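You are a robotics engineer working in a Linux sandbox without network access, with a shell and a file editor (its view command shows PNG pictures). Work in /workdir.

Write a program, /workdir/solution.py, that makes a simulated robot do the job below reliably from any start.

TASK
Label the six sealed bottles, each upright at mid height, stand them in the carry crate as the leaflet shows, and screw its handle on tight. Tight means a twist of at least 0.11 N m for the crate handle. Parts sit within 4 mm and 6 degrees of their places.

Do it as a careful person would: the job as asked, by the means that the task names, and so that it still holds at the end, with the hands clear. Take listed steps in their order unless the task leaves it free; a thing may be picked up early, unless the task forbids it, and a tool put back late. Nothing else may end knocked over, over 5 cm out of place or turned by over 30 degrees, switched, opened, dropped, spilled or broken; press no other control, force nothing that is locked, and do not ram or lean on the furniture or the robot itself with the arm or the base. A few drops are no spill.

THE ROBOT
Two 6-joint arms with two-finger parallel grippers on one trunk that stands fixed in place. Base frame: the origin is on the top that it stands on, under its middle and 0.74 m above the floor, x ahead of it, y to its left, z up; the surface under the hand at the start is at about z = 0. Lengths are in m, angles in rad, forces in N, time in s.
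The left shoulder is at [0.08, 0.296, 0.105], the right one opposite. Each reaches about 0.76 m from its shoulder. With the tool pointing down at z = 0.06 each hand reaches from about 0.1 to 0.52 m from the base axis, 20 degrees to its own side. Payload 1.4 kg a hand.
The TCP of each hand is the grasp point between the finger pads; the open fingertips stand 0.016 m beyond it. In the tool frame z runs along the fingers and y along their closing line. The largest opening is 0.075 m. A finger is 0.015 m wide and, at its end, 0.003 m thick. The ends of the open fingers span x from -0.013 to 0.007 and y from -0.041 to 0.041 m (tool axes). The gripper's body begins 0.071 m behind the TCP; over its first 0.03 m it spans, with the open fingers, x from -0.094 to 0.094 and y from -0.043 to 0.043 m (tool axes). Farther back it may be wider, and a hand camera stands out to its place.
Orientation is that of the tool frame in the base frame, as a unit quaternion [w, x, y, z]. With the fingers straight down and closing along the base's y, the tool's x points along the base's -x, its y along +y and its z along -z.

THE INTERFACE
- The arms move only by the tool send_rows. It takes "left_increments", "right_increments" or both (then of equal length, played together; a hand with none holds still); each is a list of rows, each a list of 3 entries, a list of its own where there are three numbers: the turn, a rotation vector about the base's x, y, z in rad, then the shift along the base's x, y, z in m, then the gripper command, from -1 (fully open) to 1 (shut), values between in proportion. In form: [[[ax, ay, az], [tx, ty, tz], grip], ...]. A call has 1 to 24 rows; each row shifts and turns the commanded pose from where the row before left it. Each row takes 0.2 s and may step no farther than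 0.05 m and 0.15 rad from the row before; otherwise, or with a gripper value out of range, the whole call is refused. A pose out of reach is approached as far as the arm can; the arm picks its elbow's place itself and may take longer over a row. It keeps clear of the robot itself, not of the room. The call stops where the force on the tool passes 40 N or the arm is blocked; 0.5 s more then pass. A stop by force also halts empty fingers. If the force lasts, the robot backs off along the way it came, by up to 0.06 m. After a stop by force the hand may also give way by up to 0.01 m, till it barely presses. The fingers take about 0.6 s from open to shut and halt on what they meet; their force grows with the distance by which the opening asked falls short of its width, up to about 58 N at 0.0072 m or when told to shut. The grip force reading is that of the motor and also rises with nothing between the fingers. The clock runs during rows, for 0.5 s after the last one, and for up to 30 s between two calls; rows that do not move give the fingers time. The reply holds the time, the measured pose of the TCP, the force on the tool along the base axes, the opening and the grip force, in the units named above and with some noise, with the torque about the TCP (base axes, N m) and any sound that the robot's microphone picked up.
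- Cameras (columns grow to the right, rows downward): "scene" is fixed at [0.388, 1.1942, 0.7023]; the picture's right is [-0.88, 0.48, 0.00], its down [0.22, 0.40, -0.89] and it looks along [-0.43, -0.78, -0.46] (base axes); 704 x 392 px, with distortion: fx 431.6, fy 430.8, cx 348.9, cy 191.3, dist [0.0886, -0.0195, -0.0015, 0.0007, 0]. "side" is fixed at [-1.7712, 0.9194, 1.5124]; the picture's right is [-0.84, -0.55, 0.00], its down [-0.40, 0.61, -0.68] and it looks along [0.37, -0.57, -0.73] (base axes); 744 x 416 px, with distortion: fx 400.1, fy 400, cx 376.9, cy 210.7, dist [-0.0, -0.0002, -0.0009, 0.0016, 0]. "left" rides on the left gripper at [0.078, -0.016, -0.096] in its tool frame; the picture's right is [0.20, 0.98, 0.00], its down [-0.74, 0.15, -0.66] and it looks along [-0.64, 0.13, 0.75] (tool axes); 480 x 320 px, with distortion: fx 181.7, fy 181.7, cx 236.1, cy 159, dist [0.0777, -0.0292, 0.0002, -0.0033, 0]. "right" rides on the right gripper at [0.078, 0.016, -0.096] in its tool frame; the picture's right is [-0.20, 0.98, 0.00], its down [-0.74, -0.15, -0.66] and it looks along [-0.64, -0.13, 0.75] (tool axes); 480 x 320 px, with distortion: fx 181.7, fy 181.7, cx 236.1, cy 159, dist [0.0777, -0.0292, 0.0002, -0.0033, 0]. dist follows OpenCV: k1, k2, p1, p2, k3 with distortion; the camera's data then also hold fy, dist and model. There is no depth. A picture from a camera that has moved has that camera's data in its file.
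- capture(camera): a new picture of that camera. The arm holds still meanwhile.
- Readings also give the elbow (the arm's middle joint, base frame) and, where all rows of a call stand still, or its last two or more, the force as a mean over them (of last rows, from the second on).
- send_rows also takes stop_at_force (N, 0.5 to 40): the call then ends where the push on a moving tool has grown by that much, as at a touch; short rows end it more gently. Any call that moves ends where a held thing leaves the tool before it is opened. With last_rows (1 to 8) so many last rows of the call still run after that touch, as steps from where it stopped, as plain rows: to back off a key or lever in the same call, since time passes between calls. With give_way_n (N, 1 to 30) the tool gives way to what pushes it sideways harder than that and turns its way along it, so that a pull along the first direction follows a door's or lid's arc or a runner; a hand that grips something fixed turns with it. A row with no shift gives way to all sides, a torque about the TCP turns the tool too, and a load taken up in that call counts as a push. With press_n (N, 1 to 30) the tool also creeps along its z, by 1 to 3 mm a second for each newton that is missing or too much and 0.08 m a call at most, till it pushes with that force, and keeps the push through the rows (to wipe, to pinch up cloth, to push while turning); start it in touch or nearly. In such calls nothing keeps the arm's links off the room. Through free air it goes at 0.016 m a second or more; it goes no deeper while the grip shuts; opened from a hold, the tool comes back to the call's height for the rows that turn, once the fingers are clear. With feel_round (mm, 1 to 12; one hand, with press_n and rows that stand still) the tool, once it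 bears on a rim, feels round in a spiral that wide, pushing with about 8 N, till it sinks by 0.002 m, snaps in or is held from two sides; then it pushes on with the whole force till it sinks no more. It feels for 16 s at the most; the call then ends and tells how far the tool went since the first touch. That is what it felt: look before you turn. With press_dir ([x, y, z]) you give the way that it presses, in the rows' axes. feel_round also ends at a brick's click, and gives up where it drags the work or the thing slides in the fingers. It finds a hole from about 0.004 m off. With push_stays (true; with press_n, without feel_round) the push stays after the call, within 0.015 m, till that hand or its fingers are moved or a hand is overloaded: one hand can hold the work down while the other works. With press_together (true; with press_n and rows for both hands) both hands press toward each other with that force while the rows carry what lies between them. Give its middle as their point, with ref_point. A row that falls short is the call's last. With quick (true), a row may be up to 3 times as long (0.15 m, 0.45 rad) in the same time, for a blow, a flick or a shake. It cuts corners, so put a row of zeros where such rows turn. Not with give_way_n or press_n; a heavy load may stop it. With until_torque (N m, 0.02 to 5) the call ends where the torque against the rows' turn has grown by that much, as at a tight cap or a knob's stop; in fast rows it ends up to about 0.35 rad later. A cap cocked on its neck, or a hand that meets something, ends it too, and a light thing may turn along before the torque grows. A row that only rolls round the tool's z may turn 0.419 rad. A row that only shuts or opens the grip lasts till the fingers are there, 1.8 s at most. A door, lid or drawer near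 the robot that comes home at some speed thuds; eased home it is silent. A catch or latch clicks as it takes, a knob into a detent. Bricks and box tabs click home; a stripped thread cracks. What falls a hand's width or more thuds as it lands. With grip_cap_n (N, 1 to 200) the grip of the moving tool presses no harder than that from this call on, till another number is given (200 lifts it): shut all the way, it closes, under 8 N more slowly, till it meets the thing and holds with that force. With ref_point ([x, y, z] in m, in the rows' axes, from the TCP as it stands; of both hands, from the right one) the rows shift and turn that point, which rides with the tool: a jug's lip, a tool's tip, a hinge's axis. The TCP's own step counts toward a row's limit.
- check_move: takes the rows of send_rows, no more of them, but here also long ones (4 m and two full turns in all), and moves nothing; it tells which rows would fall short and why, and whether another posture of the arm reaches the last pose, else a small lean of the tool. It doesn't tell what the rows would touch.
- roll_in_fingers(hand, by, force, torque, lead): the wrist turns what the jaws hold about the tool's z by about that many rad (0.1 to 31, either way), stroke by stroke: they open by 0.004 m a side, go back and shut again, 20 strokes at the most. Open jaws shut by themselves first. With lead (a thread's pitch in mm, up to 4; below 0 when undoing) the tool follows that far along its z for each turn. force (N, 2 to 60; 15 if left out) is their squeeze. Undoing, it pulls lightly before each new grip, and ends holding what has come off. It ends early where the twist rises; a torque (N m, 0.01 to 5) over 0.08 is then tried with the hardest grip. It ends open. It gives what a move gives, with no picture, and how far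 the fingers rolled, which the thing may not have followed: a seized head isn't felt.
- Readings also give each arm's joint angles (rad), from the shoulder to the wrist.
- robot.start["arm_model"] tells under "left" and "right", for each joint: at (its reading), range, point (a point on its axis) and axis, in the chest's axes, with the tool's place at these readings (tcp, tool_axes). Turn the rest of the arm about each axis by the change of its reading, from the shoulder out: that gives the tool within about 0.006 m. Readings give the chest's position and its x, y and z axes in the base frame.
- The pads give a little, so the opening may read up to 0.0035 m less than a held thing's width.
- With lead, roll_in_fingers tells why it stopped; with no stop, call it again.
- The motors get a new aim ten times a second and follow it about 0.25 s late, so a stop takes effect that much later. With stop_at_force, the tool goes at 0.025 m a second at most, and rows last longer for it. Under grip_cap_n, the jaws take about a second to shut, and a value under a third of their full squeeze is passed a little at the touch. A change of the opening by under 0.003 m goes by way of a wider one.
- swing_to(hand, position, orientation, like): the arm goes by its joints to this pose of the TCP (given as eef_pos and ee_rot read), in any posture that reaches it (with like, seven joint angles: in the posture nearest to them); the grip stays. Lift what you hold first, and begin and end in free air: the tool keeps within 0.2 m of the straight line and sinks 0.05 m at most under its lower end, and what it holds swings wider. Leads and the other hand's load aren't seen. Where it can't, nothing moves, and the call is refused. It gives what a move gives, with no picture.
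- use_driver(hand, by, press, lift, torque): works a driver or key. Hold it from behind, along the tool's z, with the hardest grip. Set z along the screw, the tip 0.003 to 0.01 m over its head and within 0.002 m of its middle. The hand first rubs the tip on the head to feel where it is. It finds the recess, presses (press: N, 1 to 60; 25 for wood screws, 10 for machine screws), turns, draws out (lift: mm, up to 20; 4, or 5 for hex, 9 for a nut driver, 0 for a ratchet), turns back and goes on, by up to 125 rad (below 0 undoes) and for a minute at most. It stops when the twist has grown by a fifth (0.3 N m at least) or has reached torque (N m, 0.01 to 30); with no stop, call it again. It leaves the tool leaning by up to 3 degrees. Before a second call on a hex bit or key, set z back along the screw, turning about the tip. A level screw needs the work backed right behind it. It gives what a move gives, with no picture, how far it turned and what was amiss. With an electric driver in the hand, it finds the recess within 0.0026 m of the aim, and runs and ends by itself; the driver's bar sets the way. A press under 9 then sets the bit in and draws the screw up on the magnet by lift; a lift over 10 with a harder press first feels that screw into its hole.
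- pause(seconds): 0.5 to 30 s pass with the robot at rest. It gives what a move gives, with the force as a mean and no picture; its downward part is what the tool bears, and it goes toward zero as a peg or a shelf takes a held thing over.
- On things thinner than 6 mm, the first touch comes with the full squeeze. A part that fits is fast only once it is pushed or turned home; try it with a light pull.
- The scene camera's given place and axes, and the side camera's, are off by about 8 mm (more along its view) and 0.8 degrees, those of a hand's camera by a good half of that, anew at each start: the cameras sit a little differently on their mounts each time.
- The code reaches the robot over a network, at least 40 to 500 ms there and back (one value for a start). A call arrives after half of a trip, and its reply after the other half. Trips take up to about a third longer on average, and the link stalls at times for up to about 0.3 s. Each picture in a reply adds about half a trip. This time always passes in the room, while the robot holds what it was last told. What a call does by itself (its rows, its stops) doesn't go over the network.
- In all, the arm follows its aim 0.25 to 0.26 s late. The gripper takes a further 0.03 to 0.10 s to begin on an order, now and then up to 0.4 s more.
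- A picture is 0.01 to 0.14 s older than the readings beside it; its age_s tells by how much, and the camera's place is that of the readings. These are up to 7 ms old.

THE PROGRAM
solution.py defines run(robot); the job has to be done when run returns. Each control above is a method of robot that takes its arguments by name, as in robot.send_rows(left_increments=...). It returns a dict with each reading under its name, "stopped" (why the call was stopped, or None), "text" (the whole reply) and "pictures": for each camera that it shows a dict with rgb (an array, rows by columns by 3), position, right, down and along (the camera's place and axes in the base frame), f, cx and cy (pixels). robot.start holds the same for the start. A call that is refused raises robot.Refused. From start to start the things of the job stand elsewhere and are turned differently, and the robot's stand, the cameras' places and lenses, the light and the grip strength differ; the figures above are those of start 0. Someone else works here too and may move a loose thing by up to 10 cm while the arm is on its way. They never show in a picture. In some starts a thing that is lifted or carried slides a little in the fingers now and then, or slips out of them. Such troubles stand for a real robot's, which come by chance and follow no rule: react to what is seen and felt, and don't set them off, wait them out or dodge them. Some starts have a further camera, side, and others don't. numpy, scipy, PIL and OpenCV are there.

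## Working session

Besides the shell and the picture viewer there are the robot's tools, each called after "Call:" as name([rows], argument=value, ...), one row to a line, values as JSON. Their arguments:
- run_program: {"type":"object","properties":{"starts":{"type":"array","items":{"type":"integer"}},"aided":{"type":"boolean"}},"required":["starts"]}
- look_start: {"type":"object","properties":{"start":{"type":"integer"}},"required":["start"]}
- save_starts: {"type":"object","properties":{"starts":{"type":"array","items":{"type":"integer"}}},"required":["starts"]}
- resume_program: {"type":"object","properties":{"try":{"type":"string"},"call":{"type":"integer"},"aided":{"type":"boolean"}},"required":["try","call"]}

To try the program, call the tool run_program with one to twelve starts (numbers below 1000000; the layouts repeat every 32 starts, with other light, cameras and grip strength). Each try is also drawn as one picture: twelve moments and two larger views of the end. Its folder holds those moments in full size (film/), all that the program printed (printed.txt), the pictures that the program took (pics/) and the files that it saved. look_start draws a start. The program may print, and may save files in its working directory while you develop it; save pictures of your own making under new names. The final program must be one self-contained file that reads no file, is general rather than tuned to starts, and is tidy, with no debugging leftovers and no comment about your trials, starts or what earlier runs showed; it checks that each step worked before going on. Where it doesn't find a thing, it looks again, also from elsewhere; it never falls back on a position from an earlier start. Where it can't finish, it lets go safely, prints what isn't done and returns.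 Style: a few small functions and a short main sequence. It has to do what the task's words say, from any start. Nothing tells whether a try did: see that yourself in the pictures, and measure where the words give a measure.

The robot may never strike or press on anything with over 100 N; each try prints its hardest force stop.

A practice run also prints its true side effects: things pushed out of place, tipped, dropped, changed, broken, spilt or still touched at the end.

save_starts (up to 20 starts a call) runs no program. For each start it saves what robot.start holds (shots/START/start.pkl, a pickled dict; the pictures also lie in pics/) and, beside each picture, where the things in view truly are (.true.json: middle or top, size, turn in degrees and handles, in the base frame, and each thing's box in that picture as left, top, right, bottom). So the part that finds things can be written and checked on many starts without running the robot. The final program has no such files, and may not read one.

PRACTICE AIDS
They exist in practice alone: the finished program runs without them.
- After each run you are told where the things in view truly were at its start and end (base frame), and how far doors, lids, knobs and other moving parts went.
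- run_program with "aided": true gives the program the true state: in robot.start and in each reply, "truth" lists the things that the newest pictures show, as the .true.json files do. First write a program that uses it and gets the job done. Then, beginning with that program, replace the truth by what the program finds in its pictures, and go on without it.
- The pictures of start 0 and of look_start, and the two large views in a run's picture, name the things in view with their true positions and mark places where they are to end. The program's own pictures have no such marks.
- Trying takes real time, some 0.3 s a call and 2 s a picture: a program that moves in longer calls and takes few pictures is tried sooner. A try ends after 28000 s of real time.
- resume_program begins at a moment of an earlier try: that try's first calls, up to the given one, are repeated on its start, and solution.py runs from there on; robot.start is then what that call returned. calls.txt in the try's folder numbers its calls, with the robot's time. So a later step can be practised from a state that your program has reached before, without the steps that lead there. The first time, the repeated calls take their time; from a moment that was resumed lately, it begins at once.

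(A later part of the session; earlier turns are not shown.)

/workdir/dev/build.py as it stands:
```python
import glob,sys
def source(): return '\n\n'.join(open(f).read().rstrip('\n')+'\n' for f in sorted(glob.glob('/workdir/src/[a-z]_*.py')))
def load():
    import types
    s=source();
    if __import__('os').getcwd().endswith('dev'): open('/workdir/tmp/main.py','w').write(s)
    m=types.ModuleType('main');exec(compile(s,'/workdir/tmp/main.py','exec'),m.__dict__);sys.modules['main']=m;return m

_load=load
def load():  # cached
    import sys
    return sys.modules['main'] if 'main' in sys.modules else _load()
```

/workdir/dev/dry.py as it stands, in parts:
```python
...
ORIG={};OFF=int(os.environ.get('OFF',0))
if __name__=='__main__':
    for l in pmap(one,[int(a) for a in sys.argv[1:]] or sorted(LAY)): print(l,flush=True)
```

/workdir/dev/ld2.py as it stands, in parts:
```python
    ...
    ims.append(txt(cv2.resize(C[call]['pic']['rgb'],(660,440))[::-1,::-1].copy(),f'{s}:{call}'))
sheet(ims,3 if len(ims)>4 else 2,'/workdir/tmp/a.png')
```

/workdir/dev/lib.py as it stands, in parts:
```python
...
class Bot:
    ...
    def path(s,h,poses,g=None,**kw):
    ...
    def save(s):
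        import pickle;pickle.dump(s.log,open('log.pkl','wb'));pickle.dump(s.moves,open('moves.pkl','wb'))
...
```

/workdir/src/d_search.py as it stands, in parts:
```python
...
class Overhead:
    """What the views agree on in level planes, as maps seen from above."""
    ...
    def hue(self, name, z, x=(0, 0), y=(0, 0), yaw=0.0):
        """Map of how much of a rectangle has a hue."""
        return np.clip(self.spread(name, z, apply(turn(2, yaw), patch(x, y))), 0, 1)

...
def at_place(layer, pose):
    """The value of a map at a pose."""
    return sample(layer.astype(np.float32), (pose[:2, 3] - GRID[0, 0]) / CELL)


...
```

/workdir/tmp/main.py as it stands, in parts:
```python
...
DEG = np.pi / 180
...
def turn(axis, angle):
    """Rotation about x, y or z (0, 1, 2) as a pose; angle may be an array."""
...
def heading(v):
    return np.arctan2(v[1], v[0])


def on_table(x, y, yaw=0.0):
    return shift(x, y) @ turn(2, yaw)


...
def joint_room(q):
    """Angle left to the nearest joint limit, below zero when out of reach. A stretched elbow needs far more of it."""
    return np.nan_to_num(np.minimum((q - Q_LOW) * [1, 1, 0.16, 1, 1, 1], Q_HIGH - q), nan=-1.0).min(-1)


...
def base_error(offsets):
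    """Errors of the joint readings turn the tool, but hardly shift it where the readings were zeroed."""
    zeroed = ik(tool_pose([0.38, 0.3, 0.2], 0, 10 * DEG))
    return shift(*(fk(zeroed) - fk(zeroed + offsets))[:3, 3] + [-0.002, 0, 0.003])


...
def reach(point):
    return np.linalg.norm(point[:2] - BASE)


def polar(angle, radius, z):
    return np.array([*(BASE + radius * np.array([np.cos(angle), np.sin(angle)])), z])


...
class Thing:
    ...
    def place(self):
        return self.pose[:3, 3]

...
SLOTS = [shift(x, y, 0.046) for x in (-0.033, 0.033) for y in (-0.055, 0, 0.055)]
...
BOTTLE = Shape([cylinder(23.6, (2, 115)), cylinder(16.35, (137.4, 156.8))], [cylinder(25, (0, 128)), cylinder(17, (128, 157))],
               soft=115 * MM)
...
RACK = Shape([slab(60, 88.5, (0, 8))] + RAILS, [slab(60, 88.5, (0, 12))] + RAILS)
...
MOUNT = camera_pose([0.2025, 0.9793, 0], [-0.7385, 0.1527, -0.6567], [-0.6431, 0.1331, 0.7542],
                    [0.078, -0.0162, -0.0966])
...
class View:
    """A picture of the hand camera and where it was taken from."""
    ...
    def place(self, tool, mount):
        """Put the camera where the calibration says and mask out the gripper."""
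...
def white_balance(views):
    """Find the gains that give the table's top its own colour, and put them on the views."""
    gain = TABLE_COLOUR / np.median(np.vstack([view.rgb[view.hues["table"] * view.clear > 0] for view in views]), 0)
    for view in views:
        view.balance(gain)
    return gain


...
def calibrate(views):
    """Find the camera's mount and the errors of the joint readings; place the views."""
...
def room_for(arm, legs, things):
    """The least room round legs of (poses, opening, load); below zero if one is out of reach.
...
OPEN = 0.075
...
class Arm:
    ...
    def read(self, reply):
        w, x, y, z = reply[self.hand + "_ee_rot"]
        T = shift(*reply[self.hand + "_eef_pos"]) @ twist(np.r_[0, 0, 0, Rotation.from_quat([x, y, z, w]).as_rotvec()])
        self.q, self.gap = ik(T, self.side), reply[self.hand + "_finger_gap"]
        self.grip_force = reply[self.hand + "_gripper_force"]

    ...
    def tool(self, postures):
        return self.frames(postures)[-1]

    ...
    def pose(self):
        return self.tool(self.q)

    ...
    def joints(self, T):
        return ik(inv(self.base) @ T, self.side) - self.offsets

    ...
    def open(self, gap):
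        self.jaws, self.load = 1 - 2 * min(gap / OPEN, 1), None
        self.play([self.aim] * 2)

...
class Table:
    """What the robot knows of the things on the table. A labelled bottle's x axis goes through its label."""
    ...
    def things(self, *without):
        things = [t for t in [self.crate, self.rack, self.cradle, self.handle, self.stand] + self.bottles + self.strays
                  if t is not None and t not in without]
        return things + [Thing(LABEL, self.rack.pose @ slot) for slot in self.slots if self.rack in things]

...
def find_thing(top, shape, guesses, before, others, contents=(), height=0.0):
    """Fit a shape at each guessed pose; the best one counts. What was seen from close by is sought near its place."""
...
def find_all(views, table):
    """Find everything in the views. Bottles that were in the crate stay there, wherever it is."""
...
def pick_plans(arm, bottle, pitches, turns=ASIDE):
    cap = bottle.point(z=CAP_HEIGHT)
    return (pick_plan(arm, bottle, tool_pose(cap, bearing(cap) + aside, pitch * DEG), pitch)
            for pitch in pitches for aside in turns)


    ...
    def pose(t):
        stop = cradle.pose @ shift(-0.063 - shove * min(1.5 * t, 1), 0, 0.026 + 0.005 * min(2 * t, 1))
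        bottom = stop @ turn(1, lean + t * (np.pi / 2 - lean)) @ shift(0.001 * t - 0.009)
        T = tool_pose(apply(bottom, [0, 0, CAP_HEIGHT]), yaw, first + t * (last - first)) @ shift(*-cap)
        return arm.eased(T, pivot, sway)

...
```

```bash
cd /workdir/dev; cat > /tmp/r.py <<'EOF'
import build,pickle
M=build.load()
from main import *
LAY=pickle.load(open('../tmp/layouts.pkl','rb'))
for k in sorted(LAY):
    s,T=LAY[k]
    B=[t['centre'] for t in T if t['name']=='sealed bottle']
    Lb=[t['centre'] for t in T if t['name']=='sticky label']
    print(k,s,'max r %.3f'%max(reach(np.array(b)) for b in B),'min label r %.3f'%min(reach(np.array(b)) for b in Lb),end=' | ')
print()
class A(Arm):
    failures=[]
    def __init__(s): s.side=1;s.offsets=np.zeros(6);s.base=np.eye(4)
a=A()
for r in (.58,.60,.61,.62,.63,.64,.66,.68,.70):
    b=Thing(BOTTLE,on_table(*polar(.66,r,0)[:2]))
    print(r,[(p,round(room_for(a,next(pick_plans(a,b,[p])).legs,[]),3),round(float(joint_room(a.joints(next(pick_plans(a,b,[p])).grip))),2)) for p in (48,55,62,70,78)])
EOF
PYTHONPATH=$PYTHONPATH:. python /tmp/r.py; sed -n 1,75p ../src/c_vision.py
```

```text
0 0 max r 0.405 min label r 0.406 | 2 34 max r 0.565 min label r 0.218 | 3 35 max r 0.613 min label r 0.152 | 4 36 max r 0.560 min label r 0.208 | 5 37 max r 0.398 min label r 0.321 | 6 70 max r 0.517 min label r 0.382 | 7 39 max r 0.542 min label r 0.272 | 8 72 max r 0.505 min label r 0.343 | 9 41 max r 0.480 min label r 0.360 | 10 42 max r 0.591 min label r 0.238 | 11 43 max r 0.498 min label r 0.222 | 12 76 max r 0.434 min label r 0.317 | 13 45 max r 0.333 min label r 0.328 | 14 46 max r 0.573 min label r 0.179 | 15 47 max r 0.438 min label r 0.195 | 16 48 max r 0.516 min label r 0.328 | 17 49 max r 0.411 min label r 0.374 | 18 50 max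 r 0.531 min label r 0.213 | 19 51 max r 0.347 min label r 0.339 | 20 52 max r 0.525 min label r 0.257 | 21 53 max r 0.512 min label r 0.289 | 22 54 max r 0.561 min label r 0.155 | 23 55 max r 0.352 min label r 0.471 | 24 56 max r 0.621 min label r 0.215 | 25 57 max r 0.515 min label r 0.230 | 26 58 max r 0.464 min label r 0.217 | 27 59 max r 0.437 min label r 0.306 | 28 60 max r 0.445 min label r 0.313 | 29 61 max r 0.419 min label r 0.249 | 30 62 max r 0.354 min label r 0.296 | 31 63 max r 0.381 min label r 0.290 | 
0.58 [(48, np.float64(0.244), 0.11), (55, np.float64(0.231), 0.15), (62, np.float64(0.217), 0.18), (70, np.float64(0.198), 0.21), (78, np.float64(0.178), 0.24)]
0.6 [(48, np.float64(0.244), 0.08), (55, np.float64(0.231), 0.13), (62, np.float64(0.217), 0.16), (70, np.float64(0.198), 0.2), (78, np.float64(0.178), 0.22)]
0.61 [(48, np.float64(0.239), 0.06), (55, np.float64(0.231), 0.12), (62, np.float64(0.217), 0.15), (70, np.float64(0.198), 0.19), (78, np.float64(0.178), 0.21)]
0.62 [(48, -1.0, 0.03), (55, np.float64(0.231), 0.1), (62, np.float64(0.217), 0.14), (70, np.float64(0.198), 0.18), (78, np.float64(0.178), 0.2)]
0.63 [(48, -1.0, -1.0), (55, np.float64(0.231), 0.09), (62, np.float64(0.217), 0.13), (70, np.float64(0.198), 0.17), (78, np.float64(0.178), 0.19)]
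0.64 [(48, -1.0, -1.0), (55, np.float64(0.231), 0.07), (62, np.float64(0.217), 0.12), (70, np.float64(0.198), 0.16), (78, np.float64(0.178), 0.18)]
0.66 [(48, -1.0, -1.0), (55, -1.0, -1.0), (62, np.float64(0.217), 0.09), (70, np.float64(0.198), 0.13), (78, np.float64(0.178), 0.16)]
0.68 [(48, -1.0, -1.0), (55, -1.0, -1.0), (62, -1.0, 0.04), (70, np.float64(0.198), 0.1), (78, np.float64(0.178), 0.14)]
0.7 [(48, -1.0, -1.0), (55, -1.0, -1.0), (62, -1.0, -1.0), (70, np.float64(0.198), 0.07), (78, np.float64(0.178), 0.11)]
# ------------------------------------------------------------------ camera

def camera_pose(right, down, along, position):
    U, _, V = np.linalg.svd(np.array([right, down, along], float).T)
    T = shift(*position)
    T[:3, :3] = U @ V
    return T


MOUNT = camera_pose([0.2025, 0.9793, 0], [-0.7385, 0.1527, -0.6567], [-0.6431, 0.1331, 0.7542],
                    [0.078, -0.0162, -0.0966])
FINGER = np.array([[7.5, 22.3, -50], [7.1, 6.6, -11], [6.9, 2.2, 15],
                   [-6.8, 0, 15.8], [-19.6, 0, 0], [-45.1, 0, -37]]) * MM


def gripper_outline(gap):
    """Edges of the gripper against the background, in tool axes."""
    def part(a, b):
        return stroke(0.9 * a + 0.1 * b, 0.9 * b + 0.1 * a, 0.0025)
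    near, far = (FINGER + [0, gap / 2, 0]) * [1, -1, 1], FINGER + [0, gap / 2, 0]
    edges = [part(np.array([0.6, -4, -68.8]) * MM, np.array([0.6, -26, -68.8]) * MM),
             part(far[0] + [-0.0006, 0, -0.018], far[0] + [-0.0006, 0, -0.005])]
    for a in (0, 1, 3, 4):
        edges += [part(far[a], far[a + 1]), part(near[a + 1], near[a])]
    return np.vstack(edges)


def gripper_parts(gap):
    """Corner points of convex pieces that together cover the gripper."""
    levels = [(-7, 7.5, 2.5, 16), (-28, 7.5, 7, -11), (-55, 8, 23, -50), (-85, 16, 25, -58), (-85, 16, 25, -90)]
    cuts = [np.array([[x, y + gap / 2 / MM, z] for x in (back, front) for y in (0, width)]) * MM
            for back, front, width, z in levels]
    parts = [np.vstack(pair) * [1, s, 1] for pair in zip(cuts, cuts[1:]) for s in SIGNS]
    return parts + [np.array([[x, y, z] for x in (-40, 16) for y in (-45, 45) for z in (-60, -105)]) * MM]


def sample(image, pixels):
    """Image values at an array of pixel positions."""
    flat = pixels.reshape(-1, 2).astype(np.float32)
    padded = np.vstack([flat, np.zeros((-len(flat) % 256 + 256, 2), np.float32)]).reshape(-1, 256, 2)
    values = cv2.remap(image, padded, None, cv2.INTER_LINEAR, borderMode=cv2.BORDER_REPLICATE)
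    return values.reshape(-1, *image.shape[2:])[:len(flat)].reshape(pixels.shape[:-1] + image.shape[2:])


class View:
    """A picture of the hand camera and where it was taken from."""

    def __init__(self, picture, gap, gain=1.0):
        self.rgb, self.gap = np.asarray(picture["rgb"]), gap
        self.balance(gain)
        self.focal = np.array([picture["f"], picture.get("fy", picture["f"])])
        self.centre = np.array([picture["cx"], picture["cy"]])
        self.dist = np.array(picture.get("dist", np.zeros(5)), float)
        self.q = ik(camera_pose(*(picture[k] for k in ("right", "down", "along", "position"))) @ inv(MOUNT))
        self.place(fk(self.q), MOUNT)

    def balance(self, gain):
        self.smooth = cv2.GaussianBlur((self.rgb * gain).astype(np.float32), (0, 0), 0.6)
        self.hues = hue_maps(self.smooth)

    def place(self, tool, mount):
        """Put the camera where the calibration says and mask out the gripper."""
        self.tool, self.pose = tool, tool @ mount
        self.eye, self.back = self.pose[:3, 3], inv(self.pose)
        mask = np.zeros(self.rgb.shape[:2], np.uint8)
        for part in gripper_parts(self.gap):
            cv2.fillConvexPoly(mask, cv2.convexHull(self.pixels(apply(inv(mount), part)).round().astype(np.int32)), 1)
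        mask[[0, -1]] = mask[:, [0, -1]] = 1
        self.clear = 1 - cv2.dilate(mask, np.ones((5, 5))).astype(np.float32)

    def pixels(self, points):
        """Pixels of points given in the camera's axes."""
        xy = points[..., :2] / np.maximum(points[..., 2:], 1e-4)
        xy = xy / np.maximum(1, np.linalg.norm(xy, axis=-1, keepdims=True) / 1.8)
        k1, k2, p1, p2, k3 = self.dist
```

```bash
cd /workdir/dev; cat > rp.py <<'EOF'
"""replay helpers for real-file runs"""
import build,json,glob,sys,os
M=build.load()
from main import *
from PIL import Image
np.set_printoptions(precision=3,suppress=True,linewidth=170)
def folder(run,s): return glob.glob(f'/workdir/runs/{run:03d}_start{s}*')[0]
def pic(d,call):
    j=json.load(open(f'{d}/pics/{call+2:03d}_left.json'));j['rgb']=np.array(Image.open(f'{d}/pics/{call+2:03d}_left.png').convert('RGB'));return j
def caps(d): return [int(l.split()[0]) for l in open(d+'/calls.txt') if l.split()[3]=='capture']
def groups(d):
    C=caps(d);out=[];i=0
    while i<len(C):
        j=i
        while j+1<len(C) and C[j+1]-C[j]==2: j+=1
        out+= [C[i:j+1]] if j-i>=17 else C[i:j+1]
        i=j+1
    return out
class A(Arm):
    def __init__(s): s.side=1;s.offsets=np.zeros(6);s.base=np.eye(4);s.failures=[];s.gain=1.;s.mount=MOUNT;s.load=None;s.gap=OPEN
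def view(d,call,arm,gap=OPEN):
    v=View(pic(d,call),gap,arm.gain);v.place(arm.tool(v.q),arm.mount);return v
def resurvey(d,calls,arm,table):
    views=[view(d,c,arm) for c in calls[:19]]
    arm.gain=white_balance(views);arm.offsets,arm.mount=calibrate(views);arm.base=base_error(arm.offsets);find_all(views,table);return views
def sheet(d,calls,cols=3):
    ims=[cv2.putText(cv2.resize(pic(d,c)['rgb'],(660,440))[::-1,::-1].copy(),str(c),(5,25),0,.9,(255,0,0),2) for c in calls]
    ims+=[ims[0]*0]*(-len(ims)%cols);Image.fromarray(np.vstack([np.hstack(ims[i:i+cols]) for i in range(0,len(ims),cols)])).save('/workdir/tmp/a.png')
if __name__=='__main__':
    d=folder(int(sys.argv[1]),sys.argv[2])
    if len(sys.argv)>3: sheet(d,[int(c) for c in sys.argv[3:]])
    else: print(' '.join(f'S[{g[0]}-{g[-1]}]' if isinstance(g,list) else str(g) for g in groups(d)))
EOF
python rp.py 51 70006 231 234 294 297 299 757 759 820 822; cat > /tmp/r.py <<'EOF'
from rp import *
d=folder(51,70008);G=[g for g in groups(d) if isinstance(g,list)]
arm,t=A(),Table()
for g in G[0:1]+G[2:4]:
    resurvey(d,g,arm,t);print(g[0],arm.offsets/DEG)
    for b in t.bottles: print(b.colour,b.middle,b.upright)
    b=max(t.bottles,key=lambda b:reach(b.middle))
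    print([(p,round(float(room_for(arm,next(pick_plans(arm,b,[p])).legs,t.things(b))),3),round(float(joint_room(arm.joints(next(pick_plans(arm,b,[p])).grip))),2)) for p in (48,55,62,70,78)])
EOF
time PYTHONPATH=$PYTHONPATH:. python /tmp/r.py
```

```text
Traceback (most recent call last):
  File "/workdir/dev/rp.py", line 31, in <module>
    if len(sys.argv)>3: sheet(d,[int(c) for c in sys.argv[3:]])
                        ~~~~~^^^^^^^^^^^^^^^^^^^^^^^^^^^^^^^^^^
  File "/workdir/dev/rp.py", line 27, in sheet
    ims=[cv2.putText(cv2.resize(pic(d,c)['rgb'],(660,440))[::-1,::-1].copy(),str(c),(5,25),0,.9,(255,0,0),2) for c in calls]
                                ~~~^^^^^
  File "/workdir/dev/rp.py", line 9, in pic
    j=json.load(open(f'{d}/pics/{call+2:03d}_left.json'));j['rgb']=np.array(Image.open(f'{d}/pics/{call+2:03d}_left.png').convert('RGB'));return j
                ~~~~^^^^^^^^^^^^^^^^^^^^^^^^^^^^^^^^^^^^
FileNotFoundError: [Errno 2] No such file or directory: '/workdir/runs/051_start70006/pics/236_left.json'
Traceback (most recent call last):
  File "/tmp/r.py", line 5, in <module>
    resurvey(d,g,arm,t);print(g[0],arm.offsets/DEG)
    ~~~~~~~~^^^^^^^^^^^
  File "/workdir/dev/rp.py", line 24, in resurvey
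    views=[view(d,c,arm) for c in calls[:19]]
           ~~~~^^^^^^^^^
  File "/workdir/dev/rp.py", line 22, in view
    v=View(pic(d,call),gap,arm.gain);v.place(arm.tool(v.q),arm.mount);return v
           ~~~^^^^^^^^
  File "/workdir/dev/rp.py", line 9, in pic
    j=json.load(open(f'{d}/pics/{call+2:03d}_left.json'));j['rgb']=np.array(Image.open(f'{d}/pics/{call+2:03d}_left.png').convert('RGB'));return j
                ~~~~^^^^^^^^^^^^^^^^^^^^^^^^^^^^^^^^^^^^
FileNotFoundError: [Errno 2] No such file or directory: '/workdir/runs/051_start70008/pics/016_left.json'

real	0m0.427s
user	0m0.569s
sys	0m0.051s
```

View /workdir/tmp/a.png

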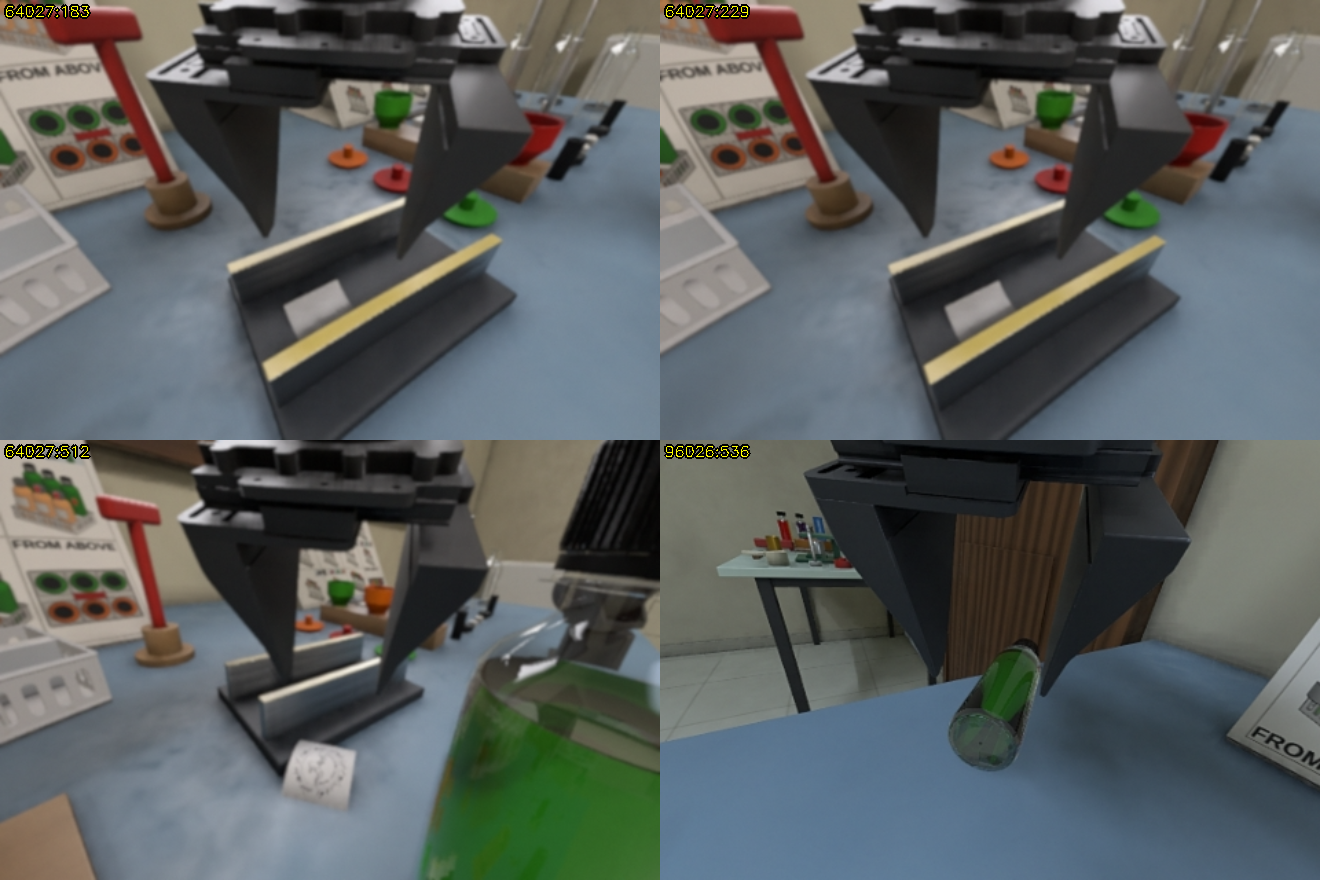

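```bash
cd /workdir/dev; python - <<'EOF'
s=open('rp.py').read()
s=s.replace("""    j=json.load(open(f'{d}/pics/{call+2:03d}_left.json'));j['rgb']=np.array(Image.open(f'{d}/pics/{call+2:03d}_left.png').convert('RGB'));return j""",
"""    N=sorted(int(os.path.basename(f).split('_')[0]) for f in glob.glob(d+'/pics/*_left.json'))[1:];C=caps(d);assert len(N)==len(C),(len(N),len(C));n=N[C.index(call)]
    j=json.load(open(f'{d}/pics/{n:03d}_left.json'));j['rgb']=np.array(Image.open(f'{d}/pics/{n:03d}_left.png').convert('RGB'));return j""")
open('rp.py','w').write(s)
EOF
python rp.py 51 70006 231 234 294 297 299 757 759 820 822;time PYTHONPATH=$PYTHONPATH:. python /tmp/r.py
```

```text
6 [-0.     0.303 -2.44  -1.567  1.347 -0.443]
amber [0.24  0.535 0.079] True
amber [0.391 0.605 0.079] True
green [0.559 0.694 0.079] True
green [0.038 0.618 0.079] True
amber [0.133 0.519 0.079] True
green [0.181 0.653 0.079] True
[(48, -1.0, -1.0), (55, -1.0, 0.04), (62, 0.014, 0.1), (70, 0.012, 0.15), (78, 0.014, 0.18)]
405 [-0.     0.361 -2.712 -1.389  1.319 -0.55 ]
green [0.556 0.693 0.079] True
amber [0.148 0.541 0.079] True
green [0.098 0.089 0.079] True
amber [0.051 0.517 0.079] True
amber [0.109 0.616 0.079] True
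green [0.015 0.592 0.079] True
[(48, -1.0, -1.0), (55, -1.0, 0.04), (62, 0.112, 0.11), (70, 0.121, 0.15), (78, 0.121, 0.18)]
447 [ 0.     0.398 -2.048 -1.85   1.283 -0.651]
green [0.56  0.694 0.079] True
amber [0.149 0.542 0.079] True
amber [0.051 0.518 0.079] True
green [0.098 0.089 0.079] True
amber [0.109 0.618 0.079] True
green [0.016 0.596 0.079] True
[(48, -1.0, -1.0), (55, -1.0, 0.03), (62, 0.113, 0.1), (70, 0.122, 0.15), (78, 0.123, 0.18)]
real	0m52.765s
user	0m56.768s
sys	0m0.682s
```

View /workdir/tmp/a.png

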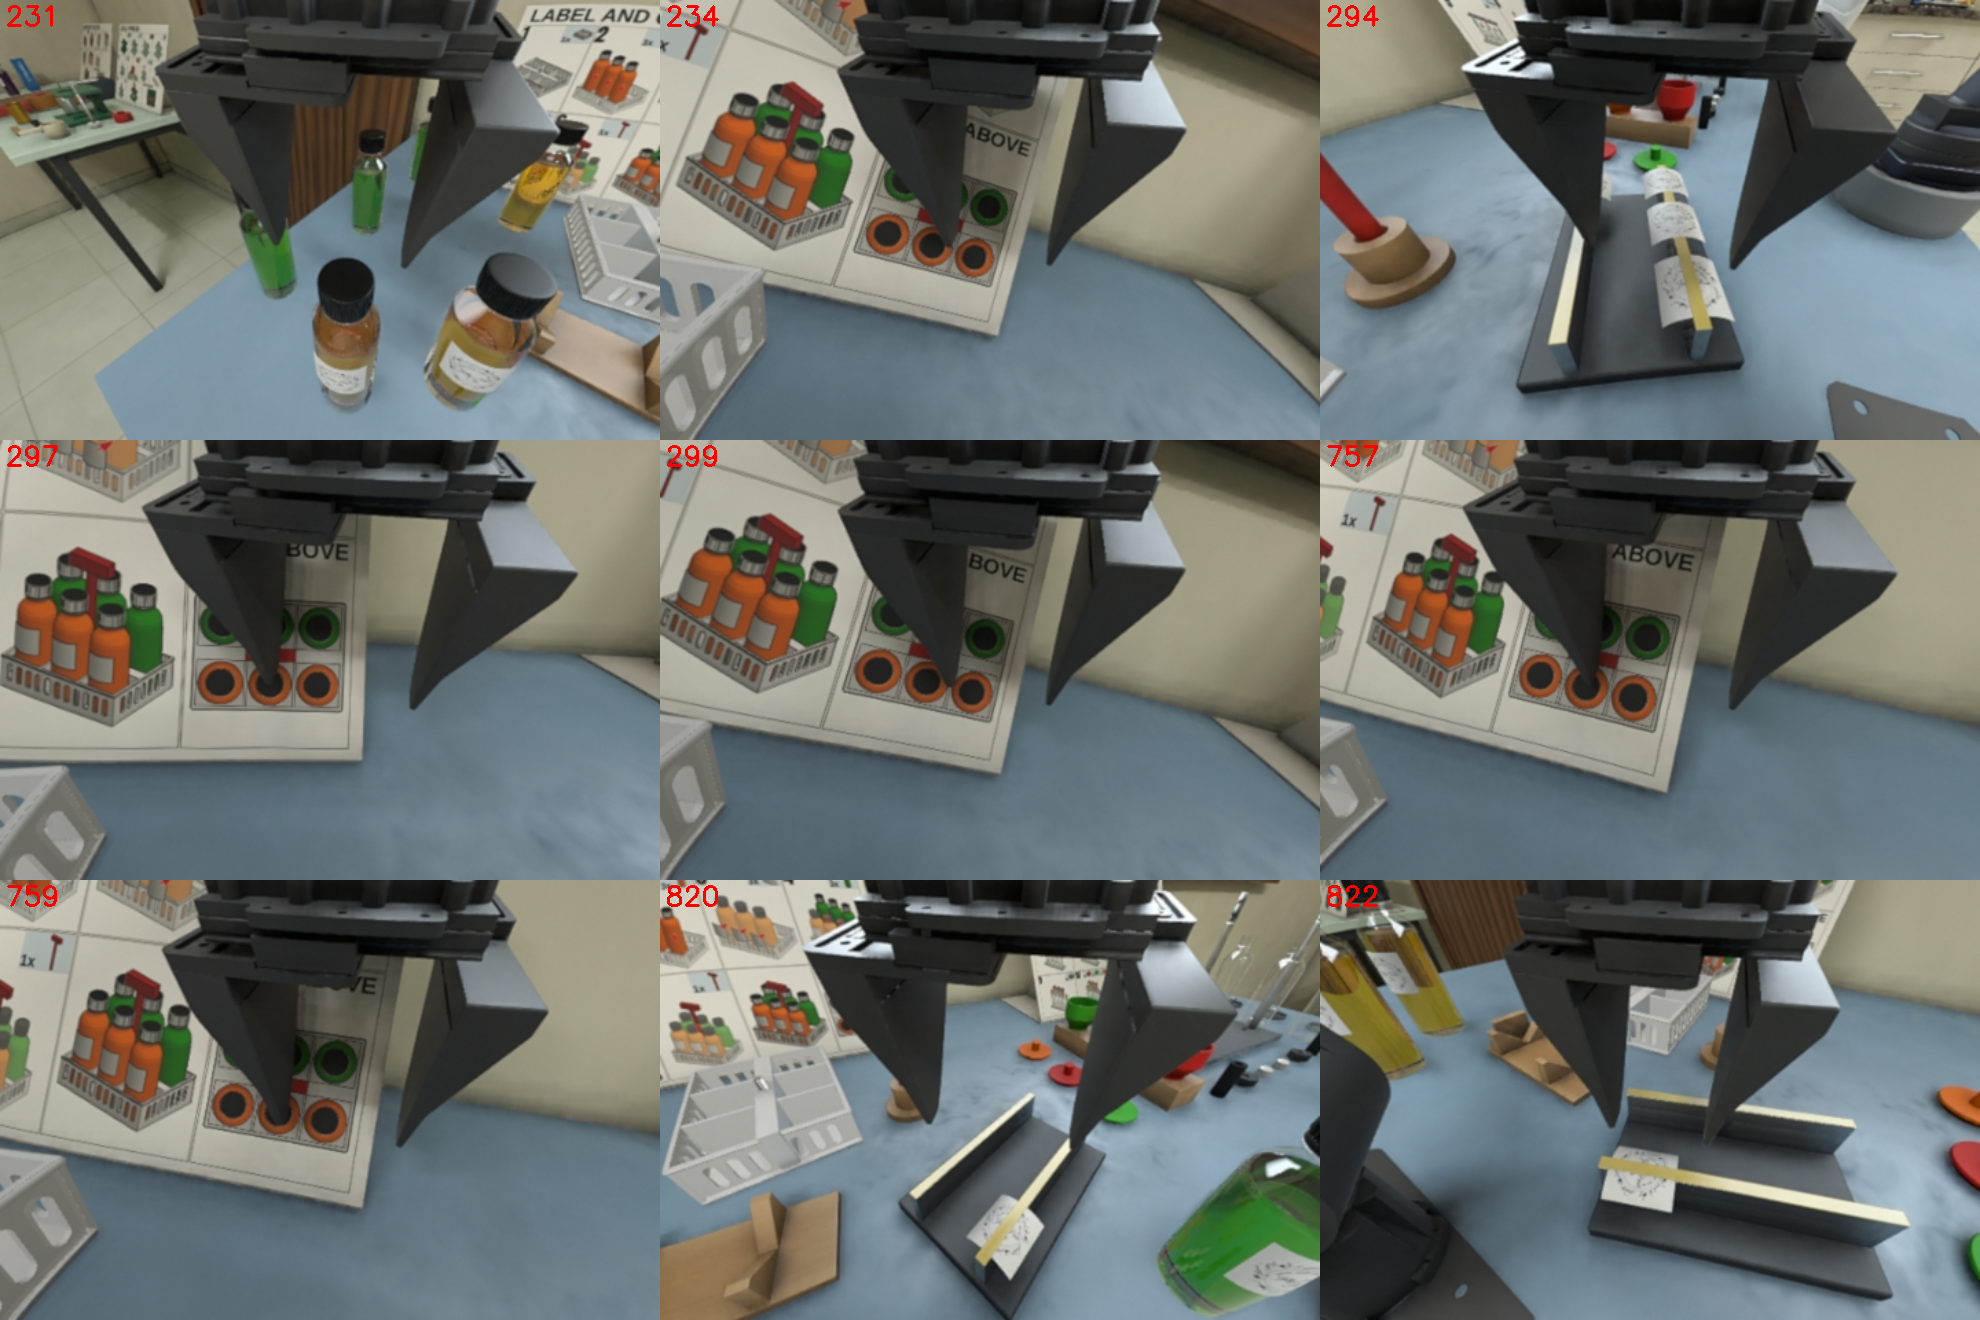

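```bash
cd /workdir/runs; for s in 70001 70002 70004 70005 70006 70008; do stat -c '%y %n' 051_start$s/pics/000_left.png 051_start$s/printed.txt | cut -c12-19,36-; done; cd /workdir/dev; sed -n 1,84p ../src/d_search.py; cat > /tmp/r.py <<'EOF'
from rp import *
from multiprocessing import Pool
import pickle
def job(a):
    s,k,guess=a
    d=folder(51,s);g=[g for g in groups(d) if isinstance(g,list)][k]
    arm,t=A(),Table()
    views=[view(d,c,arm) for c in g[:19]]
    arm.gain=white_balance(views);arm.offsets,arm.mount=calibrate(views)
    top=Overhead(views)
    rack=find_thing(top,RACK,rack_guesses,Thing(RACK,guess),[])
    if rack.pose[0,0]>0: rack.pose=rack.pose@turn(2,np.pi)
    yaw=heading(rack.pose[:3,0]);o=f'{s} {g[0]} {rack.place}\n'
    p=top.hue("white", 0.045, (-8, 8), (-8, 8));o+=' old  '+str(np.array([at_place(p,rack.pose@x) for x in SLOTS]))+'\n'
    p=top.hue("white", 0.043, (-12, 12), (-16, 16),yaw);o+=' rail '+str(np.array([at_place(p,rack.pose@x) for x in SLOTS]))+'\n'
    a,b=(top.hue("white",0.041,x,(-12,12),yaw) for x in ((-14,-10),(10,14)))
    o+=' side '+str(np.array([at_place(a,rack.pose@x) for x in SLOTS]))+str(np.array([at_place(b,rack.pose@x) for x in SLOTS]))+'\n'
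    return o
g6=on_table(.227,.158,-157*DEG);g8=on_table(.27,.135,171*DEG)
with Pool(2) as P:
    for o in P.imap(job,[(70006,1,g6),(70006,2,g6),(70006,4,g6),(70006,5,g6),(70008,2,g8),(70008,3,g8)]): print(o,flush=True)
EOF
time PYTHONPATH=$PYTHONPATH:. python /tmp/r.py
```

```text
00:00:00 051_start70001/pics/000_left.png
22:23:09 051_start70001/printed.txt
00:00:00 051_start70002/pics/000_left.png
22:24:22 051_start70002/printed.txt
00:00:00 051_start70004/pics/000_left.png
22:24:06 051_start70004/printed.txt
00:00:00 051_start70005/pics/000_left.png
22:26:42 051_start70005/printed.txt
00:00:00 051_start70006/pics/000_left.png
22:57:03 051_start70006/printed.txt
00:00:00 051_start70008/pics/000_left.png
22:39:08 051_start70008/printed.txt
# ------------------------------------------------------------------ search

HUES = ("white", "dark", "wood", "red", "amber", "green", "table")
CELL = 0.004
GRID = np.array([-0.2, -0.4]) + CELL * np.stack(np.meshgrid(np.arange(240), np.arange(340)), -1)
ABOVE = np.array([0, 1e-6, 5.0])
HALF_TURN, FULL_TURN = np.arange(0, 180, 5) * DEG, np.arange(0, 360, 6) * DEG


def hue_maps(image):
    """Per pixel, how much it has of each of the HUES."""
    h, s, v = np.moveaxis(cv2.cvtColor(image, cv2.COLOR_RGB2HSV), -1, 0)
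    table = (abs(h - 208) < 20) & (s > 0.14) & (v > 75)
    maps = [(s < 0.13) & (v > 115),
            np.clip((150 - v) / 85, 0, 1) * (s < 0.35) * ~table,
            (abs(h - 29) < 11) & (abs(s - 0.4) < 0.2) & (v > 70),
            (abs(h - 184) > 166) & (s > 0.42) & (v > 70),
            (0.6 * (abs(h - 46) < 22) * np.clip((s - 0.1) / 0.15, 0, 1) + 0.4 * (abs(h - 48) < 15) * (s > 0.42)) * (v > 55),
            (abs(h - 120) < 35) * np.clip((s - 0.12) / 0.16, 0, 1) * (v > 35),
            table]
    return {name: m.astype(np.float32) for name, m in zip(HUES, maps)}


def share(view, hue, points, others=()):
    """How much of what a view shows of some points has a hue."""
    seen = sample(view.hues[hue], view.project(points))[view.shows(points, others)]
    return seen.sum() / (len(seen) + 3)


def unhidden(view, things):
    """Mask of the pixels that show neither the gripper nor some things, flat bases aside."""
    mask = view.clear.copy()
    for thing in things:
        for hull in thing.shape.hulls:
            points = apply(view.back @ thing.pose, hull)
            if points[:, 2].min() > 0.01:
                cv2.fillConvexPoly(mask, cv2.convexHull(view.pixels(points).round().astype(np.int32)), 0)
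    return mask


class Overhead:
    """What the views agree on in level planes, as maps seen from above."""

    def __init__(self, views, things=()):
        self.views, self.masks, self.levels = views, [unhidden(view, things) for view in views], {}

    def level(self, z):
        """Mean over the views of each hue, and of the edges as doubled angles."""
        if z not in self.levels:
            total, count = 0, 0.7
            points = np.dstack([GRID + CELL / 2, np.full(GRID.shape[:2], z)])[::2, ::2]
            for view, mask in zip(self.views, self.masks):
                at = cv2.resize(view.project(points).astype(np.float32), None, fx=2, fy=2)
                flat, clear, *colours = (cv2.remap(image, at, None, cv2.INTER_LINEAR)
                                         for image in (view.smooth, mask, *view.hues.values()))
                edge = ((cv2.Sobel(flat, -1, 1, 0) + 1j * cv2.Sobel(flat, -1, 0, 1)) ** 2).mean(2)
                edge /= abs(edge) + 4000
                total, count = total + (clear > 0.9) * np.array(colours + [edge.real, edge.imag]), count + (clear > 0.9)
            self.levels[z] = dict(zip(HUES + ("cos", "sin"), (total / count).astype(np.float32)))
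        return self.levels[z]

    def spread(self, layer, z, points, weights=1.0):
        """Map of the weighted mean of a layer over points that are placed at each cell."""
        cells = (points[:, :2] / CELL).round().astype(int)
        half = abs(cells).max() + 1
        kernel = np.zeros((2 * half + 1,) * 2, np.float32)
        np.add.at(kernel, (cells[:, 1] + half, cells[:, 0] + half), weights / len(points))
        return cv2.filter2D(self.level(z)[layer], -1, kernel, borderType=cv2.BORDER_CONSTANT)

    def hue(self, name, z, x=(0, 0), y=(0, 0), yaw=0.0):
        """Map of how much of a rectangle has a hue."""
        return np.clip(self.spread(name, z, apply(turn(2, yaw), patch(x, y))), 0, 1)

    def filled(self, name, z, *rectangle):
        """The same, but the bare table showing there counts heavily against it."""
        return self.hue(name, z, *rectangle) * (1 - self.hue("table", z, *rectangle)) ** 3

    def outline(self, edges, z, yaw):
        """Map of how well a model's level edges near the height z fit."""
        edges = carried(turn(2, yaw), edges[(abs(edges[:, 2] - z) < 0.0075) & (abs(edges[:, 5]) < 0.7)])
        doubled = -unit(edges[:, 3:5]).dot([1, 1j]) ** 2
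        return np.maximum(self.spread("cos", z, edges, doubled.real) + self.spread("sin", z, edges, doubled.imag), 0)


70006 143 [0.224 0.158 0.   ]
 old  [0.095 0.921 0.924 0.482 0.911 0.918]
 rail [0.078 0.916 0.923 0.609 0.89  0.89 ]
 side [0.118 0.916 0.921 0.902 0.908 0.92 ][0.    0.928 0.925 0.889 0.9   0.903]

70006 251 [0.225 0.158 0.   ]
 old  [0.118 0.31  0.932 0.483 0.92  0.928]
 rail [0.092 0.204 0.922 0.635 0.905 0.911]
 side [0.117 0.117 0.906 0.869 0.919 0.921][0.    0.    0.927 0.899 0.914 0.924]

70006 556 [0.223 0.158 0.   ]
 old  [0.125 0.281 0.433 0.485 0.066 0.215]
 rail [0.099 0.21  0.294 0.615 0.048 0.176]
 side [0.147 0.194 0.171 0.894 0.101 0.225][0.    0.    0.    0.908 0.    0.003]

70006 607 [0.225 0.158 0.   ]
 old  [0.049 0.201 0.403 0.487 0.023 0.195]
 rail [0.036 0.135 0.269 0.607 0.016 0.144]
 side [0.038 0.073 0.095 0.904 0.018 0.188][0.    0.    0.002 0.874 0.    0.006]

70008 405 [0.272 0.134 0.   ]
 old  [0.443 0.513 0.923 0.47  0.404 0.355]
 rail [0.319 0.372 0.908 0.33  0.29  0.262]
 side [0.169 0.233 0.865 0.229 0.156 0.179][0.    0.001 0.925 0.    0.    0.   ]

70008 447 [0.271 0.131 0.   ]
 old  [0.447 0.484 0.895 0.406 0.402 0.342]
 rail [0.345 0.363 0.885 0.349 0.339 0.291]
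 side [0.145 0.226 0.85  0.458 0.402 0.306][0.    0.    0.896 0.    0.    0.   ]

real	0m24.387s
user	0m46.738s
sys	0m0.562s
```

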